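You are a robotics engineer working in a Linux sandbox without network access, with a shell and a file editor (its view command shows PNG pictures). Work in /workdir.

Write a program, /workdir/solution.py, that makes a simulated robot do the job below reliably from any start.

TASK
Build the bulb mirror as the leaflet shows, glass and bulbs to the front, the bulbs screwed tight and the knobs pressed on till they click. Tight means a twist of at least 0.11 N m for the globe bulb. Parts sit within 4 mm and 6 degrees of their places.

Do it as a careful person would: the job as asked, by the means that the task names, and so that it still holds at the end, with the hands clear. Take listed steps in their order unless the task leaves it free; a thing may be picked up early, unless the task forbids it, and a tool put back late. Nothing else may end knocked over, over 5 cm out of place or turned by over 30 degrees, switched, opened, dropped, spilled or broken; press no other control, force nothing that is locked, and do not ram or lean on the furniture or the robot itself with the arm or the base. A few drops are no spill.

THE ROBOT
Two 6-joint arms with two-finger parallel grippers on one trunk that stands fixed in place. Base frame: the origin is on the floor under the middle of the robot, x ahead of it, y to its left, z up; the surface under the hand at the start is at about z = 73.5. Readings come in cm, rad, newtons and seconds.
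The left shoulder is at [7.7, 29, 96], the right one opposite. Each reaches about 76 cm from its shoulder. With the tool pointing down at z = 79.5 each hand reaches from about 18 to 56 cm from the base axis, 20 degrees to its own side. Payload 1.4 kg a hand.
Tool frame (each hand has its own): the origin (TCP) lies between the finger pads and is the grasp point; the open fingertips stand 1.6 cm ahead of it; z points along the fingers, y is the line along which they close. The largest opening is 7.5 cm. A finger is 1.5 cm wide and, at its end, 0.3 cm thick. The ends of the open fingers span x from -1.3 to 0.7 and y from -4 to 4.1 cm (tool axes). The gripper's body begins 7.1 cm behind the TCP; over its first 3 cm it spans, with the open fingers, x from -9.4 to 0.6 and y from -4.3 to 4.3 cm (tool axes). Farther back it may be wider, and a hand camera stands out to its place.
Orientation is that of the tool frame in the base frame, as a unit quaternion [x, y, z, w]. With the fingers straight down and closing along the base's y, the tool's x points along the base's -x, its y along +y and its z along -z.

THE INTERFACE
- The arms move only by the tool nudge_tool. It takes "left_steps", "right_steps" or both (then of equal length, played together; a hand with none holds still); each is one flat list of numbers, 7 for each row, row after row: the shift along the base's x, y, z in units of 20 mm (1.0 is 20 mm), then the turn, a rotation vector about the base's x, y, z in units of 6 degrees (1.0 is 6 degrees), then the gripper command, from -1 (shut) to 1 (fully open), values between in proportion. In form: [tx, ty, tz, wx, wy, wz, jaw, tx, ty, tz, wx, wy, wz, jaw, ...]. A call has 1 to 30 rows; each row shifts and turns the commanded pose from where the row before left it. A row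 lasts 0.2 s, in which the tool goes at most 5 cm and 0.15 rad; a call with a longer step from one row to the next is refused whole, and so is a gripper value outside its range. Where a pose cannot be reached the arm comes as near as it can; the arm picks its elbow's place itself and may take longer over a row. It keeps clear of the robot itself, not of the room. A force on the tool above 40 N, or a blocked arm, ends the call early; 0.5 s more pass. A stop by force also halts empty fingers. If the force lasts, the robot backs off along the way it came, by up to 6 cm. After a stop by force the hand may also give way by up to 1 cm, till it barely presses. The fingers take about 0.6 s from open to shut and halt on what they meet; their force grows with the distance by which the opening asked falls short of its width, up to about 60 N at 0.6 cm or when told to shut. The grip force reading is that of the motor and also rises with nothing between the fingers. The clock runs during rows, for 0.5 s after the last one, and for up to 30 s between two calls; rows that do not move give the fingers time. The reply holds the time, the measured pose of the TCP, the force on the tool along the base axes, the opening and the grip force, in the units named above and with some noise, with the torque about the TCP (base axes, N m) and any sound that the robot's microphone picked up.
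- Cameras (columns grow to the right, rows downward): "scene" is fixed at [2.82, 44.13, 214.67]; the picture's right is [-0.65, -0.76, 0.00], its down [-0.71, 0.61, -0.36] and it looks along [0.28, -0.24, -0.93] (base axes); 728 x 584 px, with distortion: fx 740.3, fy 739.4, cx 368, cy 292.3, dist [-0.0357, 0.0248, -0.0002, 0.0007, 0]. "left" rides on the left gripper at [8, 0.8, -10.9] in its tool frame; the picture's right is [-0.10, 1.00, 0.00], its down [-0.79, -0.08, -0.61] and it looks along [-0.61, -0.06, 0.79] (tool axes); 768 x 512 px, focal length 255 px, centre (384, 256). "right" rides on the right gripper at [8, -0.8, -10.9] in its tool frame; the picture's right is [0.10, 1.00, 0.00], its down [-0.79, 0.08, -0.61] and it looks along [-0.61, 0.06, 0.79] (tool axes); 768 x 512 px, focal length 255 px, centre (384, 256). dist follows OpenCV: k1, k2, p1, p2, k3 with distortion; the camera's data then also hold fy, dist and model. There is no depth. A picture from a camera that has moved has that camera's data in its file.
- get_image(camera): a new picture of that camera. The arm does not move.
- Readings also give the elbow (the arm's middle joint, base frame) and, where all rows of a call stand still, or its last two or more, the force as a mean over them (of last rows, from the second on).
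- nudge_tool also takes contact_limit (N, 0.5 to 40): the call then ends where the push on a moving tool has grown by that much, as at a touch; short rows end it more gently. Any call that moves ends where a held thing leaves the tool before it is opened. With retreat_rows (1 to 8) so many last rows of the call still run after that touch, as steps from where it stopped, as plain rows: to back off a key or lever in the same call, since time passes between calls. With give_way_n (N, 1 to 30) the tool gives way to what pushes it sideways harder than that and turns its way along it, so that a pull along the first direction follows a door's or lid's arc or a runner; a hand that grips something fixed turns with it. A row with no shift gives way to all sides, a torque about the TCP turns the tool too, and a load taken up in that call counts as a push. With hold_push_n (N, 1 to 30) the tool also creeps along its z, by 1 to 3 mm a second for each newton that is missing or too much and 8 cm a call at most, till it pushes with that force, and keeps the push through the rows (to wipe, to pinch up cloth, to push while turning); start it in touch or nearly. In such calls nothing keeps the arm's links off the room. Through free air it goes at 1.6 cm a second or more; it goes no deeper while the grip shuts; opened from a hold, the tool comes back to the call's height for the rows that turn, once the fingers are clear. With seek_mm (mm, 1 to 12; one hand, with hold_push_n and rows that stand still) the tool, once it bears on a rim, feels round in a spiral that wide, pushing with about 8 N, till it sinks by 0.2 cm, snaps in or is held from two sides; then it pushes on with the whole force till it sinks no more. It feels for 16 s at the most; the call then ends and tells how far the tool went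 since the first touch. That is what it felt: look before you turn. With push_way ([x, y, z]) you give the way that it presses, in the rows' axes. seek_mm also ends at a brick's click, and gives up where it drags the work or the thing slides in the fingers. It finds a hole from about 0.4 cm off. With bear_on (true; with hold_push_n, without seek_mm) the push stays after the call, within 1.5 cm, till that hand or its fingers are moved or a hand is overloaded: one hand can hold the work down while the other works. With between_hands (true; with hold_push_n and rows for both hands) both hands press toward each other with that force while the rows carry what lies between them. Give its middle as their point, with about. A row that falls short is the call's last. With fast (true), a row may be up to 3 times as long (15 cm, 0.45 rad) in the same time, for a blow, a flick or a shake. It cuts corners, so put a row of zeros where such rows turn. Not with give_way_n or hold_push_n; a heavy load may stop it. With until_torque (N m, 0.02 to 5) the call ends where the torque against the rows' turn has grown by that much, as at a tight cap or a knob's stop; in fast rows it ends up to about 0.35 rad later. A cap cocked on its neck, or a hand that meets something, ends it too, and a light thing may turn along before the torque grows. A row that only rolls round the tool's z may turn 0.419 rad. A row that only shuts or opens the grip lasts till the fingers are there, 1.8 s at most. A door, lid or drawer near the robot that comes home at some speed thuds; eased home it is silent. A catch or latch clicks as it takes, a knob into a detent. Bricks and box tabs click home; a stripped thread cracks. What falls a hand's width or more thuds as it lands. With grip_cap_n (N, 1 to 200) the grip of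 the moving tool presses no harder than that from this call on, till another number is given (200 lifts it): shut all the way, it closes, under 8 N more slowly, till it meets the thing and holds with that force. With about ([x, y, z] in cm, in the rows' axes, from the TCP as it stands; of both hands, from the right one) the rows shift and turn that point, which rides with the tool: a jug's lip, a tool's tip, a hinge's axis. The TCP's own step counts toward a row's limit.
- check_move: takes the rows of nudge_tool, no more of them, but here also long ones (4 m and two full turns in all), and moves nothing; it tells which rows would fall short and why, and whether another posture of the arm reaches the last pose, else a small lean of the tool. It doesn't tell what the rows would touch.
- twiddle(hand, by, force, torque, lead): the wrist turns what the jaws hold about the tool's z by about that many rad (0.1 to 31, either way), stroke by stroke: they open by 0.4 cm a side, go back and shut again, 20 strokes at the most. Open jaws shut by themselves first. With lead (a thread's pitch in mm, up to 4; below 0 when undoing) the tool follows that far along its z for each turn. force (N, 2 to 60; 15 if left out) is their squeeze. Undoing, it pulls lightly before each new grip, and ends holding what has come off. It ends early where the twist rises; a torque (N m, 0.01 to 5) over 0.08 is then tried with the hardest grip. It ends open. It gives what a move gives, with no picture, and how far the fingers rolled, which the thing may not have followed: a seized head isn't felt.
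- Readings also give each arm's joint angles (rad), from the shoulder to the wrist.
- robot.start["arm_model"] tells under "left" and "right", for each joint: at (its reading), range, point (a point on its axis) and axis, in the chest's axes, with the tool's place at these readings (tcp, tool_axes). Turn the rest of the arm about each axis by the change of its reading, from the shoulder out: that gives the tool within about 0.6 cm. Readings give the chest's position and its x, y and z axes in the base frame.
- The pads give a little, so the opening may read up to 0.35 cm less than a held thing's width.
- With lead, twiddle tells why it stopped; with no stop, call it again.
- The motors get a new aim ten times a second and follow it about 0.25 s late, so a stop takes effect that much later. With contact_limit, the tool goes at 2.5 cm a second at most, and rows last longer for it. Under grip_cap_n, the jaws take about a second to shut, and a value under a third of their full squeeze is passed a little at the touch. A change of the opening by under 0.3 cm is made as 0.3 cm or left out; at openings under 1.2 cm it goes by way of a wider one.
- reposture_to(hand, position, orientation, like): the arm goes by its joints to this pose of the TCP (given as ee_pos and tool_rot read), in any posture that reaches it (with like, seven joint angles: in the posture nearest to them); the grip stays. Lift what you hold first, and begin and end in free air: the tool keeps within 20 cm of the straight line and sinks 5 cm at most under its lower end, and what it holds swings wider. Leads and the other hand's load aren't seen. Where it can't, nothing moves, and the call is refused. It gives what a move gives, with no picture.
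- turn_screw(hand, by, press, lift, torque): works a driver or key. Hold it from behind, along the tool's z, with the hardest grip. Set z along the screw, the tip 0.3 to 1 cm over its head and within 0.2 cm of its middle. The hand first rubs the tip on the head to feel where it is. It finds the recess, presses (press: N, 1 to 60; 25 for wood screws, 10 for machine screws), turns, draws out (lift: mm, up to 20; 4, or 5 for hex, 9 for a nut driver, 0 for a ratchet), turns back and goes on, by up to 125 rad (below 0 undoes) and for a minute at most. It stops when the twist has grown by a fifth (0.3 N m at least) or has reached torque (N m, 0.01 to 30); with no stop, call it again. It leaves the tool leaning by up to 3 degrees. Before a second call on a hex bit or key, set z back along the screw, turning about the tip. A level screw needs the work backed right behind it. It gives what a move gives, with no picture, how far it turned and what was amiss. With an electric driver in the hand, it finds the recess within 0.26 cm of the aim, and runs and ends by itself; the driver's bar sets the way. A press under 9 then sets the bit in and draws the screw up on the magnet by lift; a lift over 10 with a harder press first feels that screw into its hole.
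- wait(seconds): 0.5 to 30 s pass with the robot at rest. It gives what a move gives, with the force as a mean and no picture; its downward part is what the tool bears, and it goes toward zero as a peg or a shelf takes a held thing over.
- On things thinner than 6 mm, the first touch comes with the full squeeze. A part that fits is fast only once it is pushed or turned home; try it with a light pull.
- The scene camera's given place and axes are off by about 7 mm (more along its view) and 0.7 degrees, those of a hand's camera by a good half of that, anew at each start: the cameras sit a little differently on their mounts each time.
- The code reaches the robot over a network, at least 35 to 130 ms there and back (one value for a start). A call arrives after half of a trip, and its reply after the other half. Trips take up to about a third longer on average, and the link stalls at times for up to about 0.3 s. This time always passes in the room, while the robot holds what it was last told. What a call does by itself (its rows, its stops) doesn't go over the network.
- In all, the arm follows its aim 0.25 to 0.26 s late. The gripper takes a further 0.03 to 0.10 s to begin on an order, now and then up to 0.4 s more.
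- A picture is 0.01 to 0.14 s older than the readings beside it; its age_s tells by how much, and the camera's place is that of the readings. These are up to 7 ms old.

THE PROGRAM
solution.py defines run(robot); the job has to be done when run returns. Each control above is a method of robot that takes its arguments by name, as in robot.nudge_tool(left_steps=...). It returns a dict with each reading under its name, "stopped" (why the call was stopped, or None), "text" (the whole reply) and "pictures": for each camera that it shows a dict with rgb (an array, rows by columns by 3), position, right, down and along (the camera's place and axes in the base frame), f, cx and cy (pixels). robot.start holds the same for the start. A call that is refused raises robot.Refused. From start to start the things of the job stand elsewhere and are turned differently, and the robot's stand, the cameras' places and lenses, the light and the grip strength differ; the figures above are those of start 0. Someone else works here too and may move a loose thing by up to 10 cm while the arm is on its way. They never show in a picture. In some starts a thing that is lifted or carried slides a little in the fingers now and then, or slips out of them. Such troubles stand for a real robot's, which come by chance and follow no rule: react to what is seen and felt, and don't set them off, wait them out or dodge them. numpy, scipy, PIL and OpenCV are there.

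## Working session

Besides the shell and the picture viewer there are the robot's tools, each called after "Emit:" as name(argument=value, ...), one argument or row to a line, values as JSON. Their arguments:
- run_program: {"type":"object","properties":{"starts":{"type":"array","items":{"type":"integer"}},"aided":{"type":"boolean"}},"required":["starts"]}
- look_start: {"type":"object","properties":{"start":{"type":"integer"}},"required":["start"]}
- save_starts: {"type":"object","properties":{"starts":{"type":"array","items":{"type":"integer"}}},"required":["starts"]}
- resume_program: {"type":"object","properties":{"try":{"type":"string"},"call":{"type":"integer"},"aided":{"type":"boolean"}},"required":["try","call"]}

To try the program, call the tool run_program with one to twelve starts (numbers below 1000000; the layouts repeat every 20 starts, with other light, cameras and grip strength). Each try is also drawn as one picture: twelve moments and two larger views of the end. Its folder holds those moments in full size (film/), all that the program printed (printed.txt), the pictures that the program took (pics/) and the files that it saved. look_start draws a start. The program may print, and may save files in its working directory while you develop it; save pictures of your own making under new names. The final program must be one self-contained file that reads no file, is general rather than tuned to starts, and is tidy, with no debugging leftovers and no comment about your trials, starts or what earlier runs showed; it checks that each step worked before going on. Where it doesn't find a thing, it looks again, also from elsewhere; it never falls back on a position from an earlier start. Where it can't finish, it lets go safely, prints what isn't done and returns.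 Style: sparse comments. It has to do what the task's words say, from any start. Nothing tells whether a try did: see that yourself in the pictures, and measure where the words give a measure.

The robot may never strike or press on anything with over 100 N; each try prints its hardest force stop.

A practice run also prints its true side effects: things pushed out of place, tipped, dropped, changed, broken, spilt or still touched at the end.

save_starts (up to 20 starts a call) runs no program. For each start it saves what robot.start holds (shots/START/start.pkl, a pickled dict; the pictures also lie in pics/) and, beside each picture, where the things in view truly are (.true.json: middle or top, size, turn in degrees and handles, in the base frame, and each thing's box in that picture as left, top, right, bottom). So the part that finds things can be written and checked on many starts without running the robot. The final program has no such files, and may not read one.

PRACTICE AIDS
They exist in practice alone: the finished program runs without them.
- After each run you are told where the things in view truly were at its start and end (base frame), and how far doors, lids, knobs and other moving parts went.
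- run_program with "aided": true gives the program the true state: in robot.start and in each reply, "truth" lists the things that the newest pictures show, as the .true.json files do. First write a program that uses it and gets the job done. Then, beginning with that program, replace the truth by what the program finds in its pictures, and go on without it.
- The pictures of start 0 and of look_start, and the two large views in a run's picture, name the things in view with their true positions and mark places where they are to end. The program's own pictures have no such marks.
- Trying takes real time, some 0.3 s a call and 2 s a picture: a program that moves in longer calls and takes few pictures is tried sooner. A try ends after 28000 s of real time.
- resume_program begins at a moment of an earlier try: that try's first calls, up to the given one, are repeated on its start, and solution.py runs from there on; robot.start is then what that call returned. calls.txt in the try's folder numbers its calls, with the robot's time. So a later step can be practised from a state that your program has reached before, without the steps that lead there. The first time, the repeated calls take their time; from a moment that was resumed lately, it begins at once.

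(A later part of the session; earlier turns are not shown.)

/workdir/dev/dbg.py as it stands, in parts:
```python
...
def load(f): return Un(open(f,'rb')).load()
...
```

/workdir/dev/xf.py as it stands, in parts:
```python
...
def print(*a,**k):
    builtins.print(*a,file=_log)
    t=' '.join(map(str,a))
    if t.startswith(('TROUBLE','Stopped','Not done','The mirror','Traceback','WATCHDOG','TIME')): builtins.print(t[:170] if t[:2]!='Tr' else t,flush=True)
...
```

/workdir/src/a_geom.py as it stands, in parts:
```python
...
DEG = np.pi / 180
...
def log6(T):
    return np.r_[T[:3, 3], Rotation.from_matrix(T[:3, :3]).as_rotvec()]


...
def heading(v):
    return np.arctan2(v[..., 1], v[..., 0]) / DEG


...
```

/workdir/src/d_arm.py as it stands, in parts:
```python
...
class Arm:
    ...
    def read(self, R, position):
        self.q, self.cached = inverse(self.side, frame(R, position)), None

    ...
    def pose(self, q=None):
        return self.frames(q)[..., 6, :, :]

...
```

View /workdir/v/a.png

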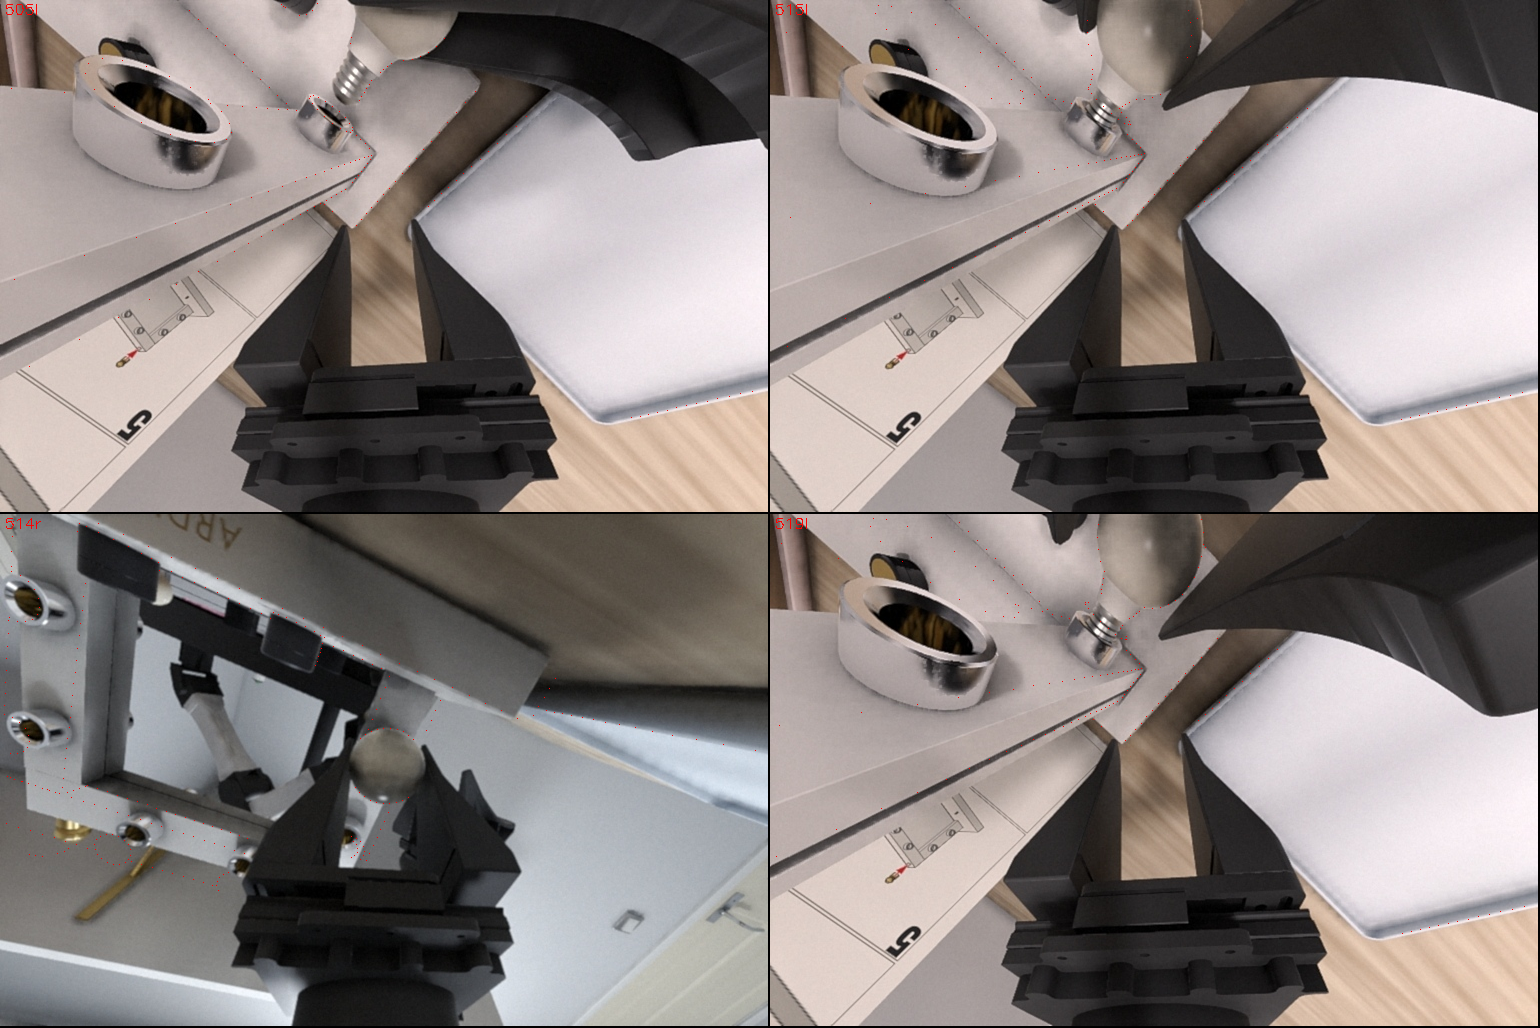

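```bash
cd /workdir; cat src/c_see.py
```

```text
# ---------------------------------------------------------------- pictures

FOCAL, CENTRE = 254.8, np.array([383.5, 255.5])


def nominal_mount(side):
    along = unit([-0.609, -0.06 * side, 0.791])
    right = unit([-0.0975 * side, 0.995, 0])
    right = unit(right - along * (along @ right))
    return frame(np.array([right, np.cross(along, right), along]).T, (8.02, 0.8 * side, -10.96))


def project(camera, points):
    local = (points - camera[:3, 3]) @ camera[:3, :3]
    return local[..., :2] / np.maximum(local[..., 2:], 0.5) * FOCAL + CENTRE, local[..., 2]


def sample(image, uv):
    count = uv.size // 2
    flat = np.zeros((count // 1000 + 1) * 2000, np.float32)
    flat[:uv.size] = uv.ravel()
    out = cv2.remap(image, flat.reshape(-1, 1000, 2), None, cv2.INTER_LINEAR, borderMode=cv2.BORDER_REPLICATE)
    return out.reshape((-1,) + image.shape[2:])[:count].reshape(uv.shape[:-1] + image.shape[2:])


def hand_mask(mount, gap):
    mask = np.zeros((512, 768), np.uint8)
    tip = [(0.7, 0, 1.6), (0.7, 0.3, 1.6), (-1.3, 0, 1.6), (0.7, 0.67, -1.4), (0.7, 0, -1.4), (-3.2, 0, -1.4)]
    root = tip[3:] + [(0.7, 2.4, -5.1), (0.7, 2.5, -7.3), (0.7, 0, -7.3), (-8, 0, -6)]
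    body = [(0.9, 4.5, -6.5), (0.9, 4.5, -10), (-2, 3, -16), (0.9, -4.5, -6.5), (0.9, -4.5, -10), (-2, -3, -16)]
    hulls = [(np.array(part) + Y * gap / 2) * (1, sign, 1) for part in (tip, root) for sign in (-1, 1)]
    for hull in hulls + [np.array(body)]:
        cv2.fillConvexPoly(mask, cv2.convexHull(project(mount, hull)[0].astype(np.int32)), 255)
    mask = cv2.dilate(mask, np.ones((7, 7)))
    mask[:3] = mask[-3:] = mask[:, :3] = mask[:, -3:] = 255
    return mask


def blocked(eye, points, boxes, pad):
    """Which points lie behind one of the boxes (rows: rotation, centre, half size, rounding)."""
    R, centre, half, rounding = boxes[:, :9].reshape(-1, 3, 3), boxes[:, 9:12], boxes[:, 12:15], boxes[:, 15]
    length = norm(points - eye)
    ray = unit(points - eye) @ R + 1e-9
    start = (eye - centre)[:, None] @ R
    reach = (half + (rounding + pad)[:, None])[:, None]
    a, b = (-reach - start) / ray, (reach - start) / ray
    enter, leave = np.minimum(a, b).max(2), np.maximum(a, b).min(2)
    nearest = start - ray * (ray * start).sum(2, keepdims=True)
    inside = norm(nearest) < (norm(half) + rounding + pad)[:, None]
    deep = np.where(half.any(1)[:, None], enter, -(ray * start).sum(2) - 0.5 * rounding[:, None])
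    return (inside & (enter < leave) & (leave > 0) & (deep < length - np.maximum(0.1, 4 * pad)[:, None])).any(0)


class View:
    """One picture of a hand camera."""

    def __init__(self, arm, rgb):
        self.arm, self.rgb, self.camera, self.matches = arm, rgb, None, {}
        self.image = cv2.GaussianBlur(np.sqrt(rgb.astype(np.float32) + 8) * 16, (0, 0), 0.6)
        self.mask = hand_mask(arm.mount, arm.gap)
        self.fields, self.tints = {}, None

    def tint(self, index):
        """How white, how warm or how dark each pixel is, whatever the light."""
        if self.tints is None:
            r, g, b = cv2.split(np.log(cv2.GaussianBlur(self.rgb.astype(np.float32), (0, 0), 0.9) + 12))
            self.tints = np.min([r, g, b], 0), (r + g) / 2 - b, cv2.dilate(-np.max([r, g, b], 0), np.ones((3, 3)))
        return self.tints[index]

    def field(self, blur):
        """Edge strength and doubled edge angle, as a vector for each pixel."""
        if not self.fields:
            grey = self.image.mean(2, keepdims=True)
            image = grey + 2 * (self.image - grey)
            gx, gy = (cv2.Sobel(image, -1, *d) / 8 for d in ((1, 0), (0, 1)))
            v = np.stack([(gx * gx - gy * gy).mean(2), 2 * (gx * gy).mean(2)], 2)
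            self.fields[0] = v / (norm(v) + 30)[..., None]
        if blur not in self.fields:
            self.fields[blur] = cv2.GaussianBlur(self.fields[0], (0, 0), blur)
        return self.fields[blur]

    def peaks(self, uv, normal, reach):
        """Offsets and strengths of the image's edges along the normals."""
        s = np.arange(-reach - 1, reach + 1.01, 0.5)
        along = normal[:, ::-1] * (-1, 1)
        spots = uv[:, None, None] + s[:, None, None] * normal[:, None, None]
        profile = sample(self.image, spots + np.arange(-1.5, 2)[:, None] * along[:, None, None]).mean(2)
        step = profile[:, 2:] - profile[:, :-2]
        grey = step.mean(2)
        size = np.sqrt(grey ** 2 + 4 * ((step - grey[..., None]) ** 2).mean(2))
        a, b, c = size[:, :-2], size[:, 1:-1], size[:, 2:]
        strength = b * ((b >= a) & (b > c))
        offset = s[2:-2] + np.clip(0.25 * (a - c) / np.minimum(a - 2 * b + c, -1e-6), -0.3, 0.3)
        best = np.argsort(-strength, 1)[:, :4]
        strength = np.take_along_axis(strength, best, 1)
        return np.take_along_axis(offset, best, 1), strength ** 2 / (strength ** 2 + 30)


class Outline:
    """The edges of a shape as a camera, given in the shape's frame, should see them."""

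    def __init__(self, rows, camera):
        P = rows[:, :3]
        self.uv, depth = project(camera, P)
        self.normal = unit((np.cross(P - camera[:3, 3], rows[:, 3:6]) @ camera[:3, :3])[:, :2])
        slope = (self.uv - CENTRE) / FOCAL
        pull = (camera[:3, :2].T - slope[:, :, None] * camera[:3, 2]) * (FOCAL / depth)[:, None, None]
        self.flow = np.concatenate([pull, np.cross(P[:, None], pull)], 2)
        self.J = (self.normal[:, :, None] * self.flow).sum(1)
        pixels = norm(project(camera, P + rows[:, 3:6] * rows[:, 7:8])[0] - self.uv)
        group = rows[:, 8].astype(int)
        # Points of one edge share their errors, so an edge counts as few measurements.
        length = np.bincount(group, pixels)[group] + 1e-9
        self.count = rows[:, 6] * pixels / length * 3 * length / (length + 25)
        self.weight = rows[:, 6] * pixels / np.sqrt(1 + length / 40)
        self.noise = 0.4 ** 2 + (0.02 * FOCAL / depth) ** 2


def coarse_guesses(view, outline, root, rng):
    """Twists, in units of the prior's root, that put the outline on edges of the picture."""
    pick = rng.choice(len(outline.uv), 90, p=outline.weight / outline.weight.sum())
    flow, (nx, ny) = outline.flow[pick] @ root, outline.normal[pick].T
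    doubled = np.stack([nx * nx - ny * ny, 2 * nx * ny], 1)
    scale = np.sqrt((flow ** 2).sum(1).mean(0))
    wide = norm(scale) > 10
    guesses = rng.normal(size=(8000 if wide else 2500, 6)) * 1.25
    for blur, keep in ((6.0, 120), (4.0, 80)) * int(wide) + ((3.0, 60), (2.0, 40), (1.2, 40)):
        spots = outline.uv[pick] + (flow @ guesses.T).transpose(2, 0, 1)
        score = (sample(view.field(blur), spots) * doubled).sum(2).mean(1)
        best = guesses[np.argsort(-score * np.exp(-0.012 * (guesses ** 2).sum(1)))[:keep]]
        guesses = np.repeat(best, 25, 0) + rng.normal(size=(keep * 25, 6)) * np.minimum(0.6 * blur / scale, 0.5)
    chosen = []
    for guess in best:
        if all(norm((guess - other) * scale) > 4 for other in chosen):
            chosen.append(guess)
    return chosen[:4]


def refine(view, rows, camera, root, guess, widths):
    """Fits the edges from one guess; gives the score, the twist and the picture's information on it."""
    for width in widths:
        outline = Outline(rows, inv(exp6(root @ guess)) @ camera)
        offset, strength = view.peaks(outline.uv, outline.normal, np.ceil(2.2 * width))
        J, start, index = outline.J @ root, guess, np.arange(len(rows))
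        for sigma in width * np.array([1, 0.85, 0.7, 0.6]):
            fit = strength * np.exp(-0.5 * ((offset - (J @ (guess - start))[:, None]) / sigma) ** 2)
            best = fit.argmax(1)
            trust, target = fit[index, best], offset[index, best] + J @ start
            w = trust * outline.count / outline.noise
            guess = np.linalg.solve(J.T @ (J * w[:, None]) + np.eye(6), J.T @ (w * target))
    evidence = outline.J.T @ (w * target)
    score = trust @ outline.weight / outline.weight.sum()
    return score, guess, outline.J.T @ (outline.J * w[:, None]), evidence


# ---------------------------------------------------------------- what is known

class Thing:
    """A part or tray, placed in the frame of a hand, of another thing or of the robot's base."""

    def __init__(self, kind, shape=None):
        self.kind, self.shape = kind, shape or SHAPES[kind]
        self.parent, self.local, self.origin, self.slot, self.known = None, EYE, EYE, None, False

    def pose(self):
        return self.local if self.parent is None else self.parent.pose() @ self.local

    def jacobian(self, size):
        H = np.zeros((6, size)) if self.parent is None else self.parent.jacobian(size)
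        H[:, self.slot] += adjoint(self.pose())
        return H

    def correct(self, d):
        self.local = self.local @ exp6(d)

    def boxes(self, T=None):
        T, solids = self.pose() if T is None else T, self.shape.solids
        return np.c_[np.tile(T[:3, :3].ravel(), (len(solids), 1)), apply(T, solids[:, :3]), solids[:, 3:]]


class Belief:
    """One Kalman filter over the errors of both arms and the poses of all things."""

    def __init__(self):
        self.P, self.arms, self.things = np.zeros((0, 0)), [], []
        self.rng = np.random.default_rng(1)

    def enrol(self, member, sigma):
        size = len(self.P)
        member.slot = slice(size, size + len(sigma))
        self.P = np.pad(self.P, (0, len(sigma)))
        self.P[member.slot, member.slot] = np.diag(np.square(sigma))

    def add(self, kind, shape=None):
        thing = Thing(kind, shape)
        self.enrol(thing, np.zeros(6))
        self.things.append(thing)
        return thing

    def put(self, thing, parent, local, sigma, about=None):
        """Forgets where the thing was; sigma is in the axes of about, a frame of the parent."""
        thing.parent, thing.local, thing.known = parent, local, True
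        self.P[thing.slot] = self.P[:, thing.slot] = 0
        self.loosen(thing, sigma, about)

    def loosen(self, thing, sigma, about=None):
        A = adjoint(inv(thing.local) @ (move(thing.local[:3, 3]) if about is None else about)) * sigma
        self.P[thing.slot, thing.slot] += A @ A.T

    def loosen_together(self, things, sigma, about):
        """Allows for things with one parent having moved as one."""
        A = np.zeros((len(self.P), 6))
        for thing in things:
            A[thing.slot] = adjoint(inv(thing.local) @ about) * sigma
        self.P += A @ A.T

    def soften(self, share):
        """Takes back some certainty about the arms and about what lies on the table."""
        for arm in self.arms:
            self.P[arm.slot, arm.slot] += np.diag((share * arm.sigma) ** 2)
        for thing in self.things:
            if thing.known and thing.parent is None:
                self.loosen(thing, share * spread((2, 2, 0.2), (0.5, 0.5, 4)))

    def adopt(self, thing, parent):
        """From now on a thing moves with what it lies on."""
        thing.parent, thing.local = parent, inv(parent.pose()) @ thing.pose()
        A = adjoint(inv(thing.local))
        self.P[thing.slot] -= A @ self.P[parent.slot]
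        self.P[:, thing.slot] -= self.P[:, parent.slot] @ A.T

    def respin(self, thing, twin):
        """Swaps a thing's pose for one that looks the same."""
        A = adjoint(inv(twin))
        thing.local = thing.local @ twin
        self.P[thing.slot] = A @ self.P[thing.slot]
        self.P[:, thing.slot] = self.P[:, thing.slot] @ A.T

    def doubt(self, thing, other, point):
        """Covariance of a point of a thing against another thing or a hand."""
        H = thing.jacobian(len(self.P)) - other.jacobian(len(self.P))
        H = H[:3] + np.cross(H[3:].T, point).T
        return H @ self.P @ H.T

    def relative(self, thing, arm):
        """How the state moves the thing against the arm's camera, in the thing's frame."""
        size = len(self.P)
        return adjoint(inv(thing.pose())) @ (thing.jacobian(size) - arm.camera_jacobian(size))

    def update(self, H, information, evidence):
        PH = self.P @ H.T
        gain = PH @ np.linalg.inv(np.eye(len(H)) + information @ H @ PH)
        step = gain @ evidence
        self.P -= gain @ information @ PH.T
        self.P = (self.P + self.P.T) / 2
        for member in self.arms + self.things:
            member.correct(step[member.slot])

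    def visible(self, view, thing):
        arm, T = view.arm, thing.pose()
        camera = arm.camera()
        eye = camera[:3, 3]
        rows = thing.shape.edges(apply(inv(T), eye))
        points = apply(T, rows[:, :3])
        uv, depth = project(camera, points)
        keep = (depth > 2) & (depth < 70) & (abs(uv - CENTRE) < CENTRE - 3).all(1)
        if thing.kind == 'fingers':
            return rows[keep]
        keep &= (sample(view.mask, uv) == 0) & (points[:, 2] > TABLE + TRAY_FLOOR + 0.25)
        if keep.any():
            parts = [(t.boxes(), -0.12 if t is thing else -0.08 if t.parent is thing or t is thing.parent else 0.08)
                     for t in self.things if t.known]
            parts += [(other.blinds(), 0.15) for other in self.arms if other is not arm]
            pad = np.concatenate([np.full(len(boxes), pad) for boxes, pad in parts])
            keep[keep] = ~blocked(eye, points[keep], np.vstack([boxes for boxes, _ in parts]), pad)
        return rows[keep]

    def match(self, view, thing, below=np.inf):
        """Best fit of a thing, or of its lower part, in a picture; None where too little of it is in view."""
        rows = self.visible(view, thing)
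        rows = rows[rows[:, 2] < below]
        if len(rows) < 10:
            return None
        camera = inv(thing.pose()) @ view.arm.camera()
        outline = Outline(rows, camera)
        if outline.weight.sum() < 18:
            return None
        H = self.relative(thing, view.arm)
        S = H @ self.P @ H.T + np.diag(spread(0.003, 0.01) ** 2)
        L = np.linalg.cholesky(S)
        flow = outline.flow.reshape(-1, 6) @ L
        root = L @ np.linalg.eigh(flow.T @ flow)[1]
        doubt = np.sqrt((flow ** 2).sum(1).mean())
        guesses = [np.zeros(6)] + (coarse_guesses(view, outline, root, self.rng) if doubt > 1.3 else [])
        fits = [refine(view, rows, camera, root, guess, (2.6, 1.6)) for guess in guesses]
        score, guess, information, evidence = max(fits, key=lambda f: f[0] * np.exp(-0.008 * f[1] @ f[1]))
        return Match(score, norm(guess), doubt, outline.weight.sum(), root @ guess, (H, information, evidence))

    def distinctness(self, view, thing):
        """How many times its doubt a thing lies from the nearest of its kind."""
        place = thing.pose()[:3, 3]
        doubt = np.linalg.inv(self.doubt(thing, view.arm, place) + 0.01 * np.eye(3))
        gaps = [t.pose()[:3, 3] - place for t in self.things if t.known and t.kind == thing.kind and t is not thing]
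        return np.sqrt(min([gap @ doubt @ gap for gap in gaps], default=999))

    def observe(self, view, things=None):
        """Corrects the belief by a picture, beginning with the things least in doubt; gives each thing's match."""
        eye, matches = view.arm.camera()[:3, 3], {}
        things = [t for t in things or self.things if t.known and norm(t.pose()[:3, 3] - eye) < 65]
        things.sort(key=lambda t: np.trace(self.doubt(t, view.arm, t.pose()[:3, 3])) + 0.05 / (1 + len(t.shape.probes)))
        for strict in (True, False):
            for thing in things:
                found = matches.get(thing)
                if (not found.good and found.doubt > 4) if found else self.distinctness(view, thing) > 4.5 + 3 * strict:
                    found = self.match(view, thing)
                    if found:
                        found.good &= not strict or found.doubt < 4 or found.score > 0.6 and found.size > 60
                        matches[thing] = found
                    if found and found.good:
                        self.update(*found.measurement)
        view.camera = view.arm.camera()
        return matches


class Match:
    def __init__(self, score, surprise, doubt, size, twist, measurement):
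        self.score, self.surprise, self.doubt, self.size = score, surprise, doubt, size
        self.twist, self.measurement = twist, measurement
        self.good = score > 0.4 + min(doubt, 20) / 150 and surprise < 5.5
```

```bash
cd /workdir; cat > dev/t2.py <<'E'
exec(open('/workdir/dev/lib.py').read()); exec(open('/workdir/dev/dbg.py').read())
for c in (499,502,504,505,514,515,518,519):
    b,a,tr=load(f'/workdir/runs/028_start70/p{c:04d}.pkl')
    base=[t for t in b.things if t.kind=='base'][0]
    print(c,a.name,base.pose()[:3,3],heading(base.pose()[:3,0]).round(1),[(t.kind,(log6(t.local)[3:]/DEG).round(1).tolist()) for t in b.things if t.parent is base and t.kind in('post',)])
E
python dev/t2.py; sed -n 80,140p dev/dbg.py; cat dev/lib.py
```

```text
499 right [46.5   1.2  73.48] -88.8 [('post', [-0.2, -0.0, 0.2]), ('post', [-0.1, -0.1, -0.0])]
502 left [46.51  1.21 73.48] -88.9 [('post', [-0.1, 0.0, 0.1]), ('post', [-0.1, -0.1, -0.0])]
504 right [46.51  1.21 73.48] -88.9 [('post', [-0.1, 0.0, 0.1]), ('post', [-0.1, -0.0, -0.0])]
505 left [46.52  1.22 73.48] -88.9 [('post', [-0.1, 0.1, 0.1]), ('post', [-0.1, -0.0, -0.0])]
514 right [46.42  1.19 73.45] -88.3 [('post', [3.5, 0.0, 0.1]), ('post', [3.5, -0.1, -0.0])]
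515 left [46.47  1.24 73.45] -88.8 [('post', [3.4, 0.0, 0.1]), ('post', [3.4, -0.1, -0.0])]
518 right [46.56  1.16 73.43] -89.5 [('post', [3.8, 0.2, 0.2]), ('post', [3.9, -0.1, -0.0])]
519 left [46.52  1.2  73.43] -89.3 [('post', [3.8, 0.3, 0.2]), ('post', [3.8, -0.1, -0.0])]
    old=s.belief.things+s.belief.arms; m=dict(zip(b.things+b.arms,old))
    for new,t in m.items():
        for k,v in new.__dict__.items():
            if k!='belief': t.__dict__[k]=m.get(v,v) if k=='parent' else v
    class R: calls=call
    s.robot=R; return s
import pickle,json,glob,sys,time
for _f in sorted(glob.glob('/workdir/src/[a-x]_*.py')): exec(compile(open(_f).read(),_f,'exec'))
np.set_printoptions(precision=2,suppress=True,linewidth=200)
exec(open('/workdir/dev/aid.py').read())
```

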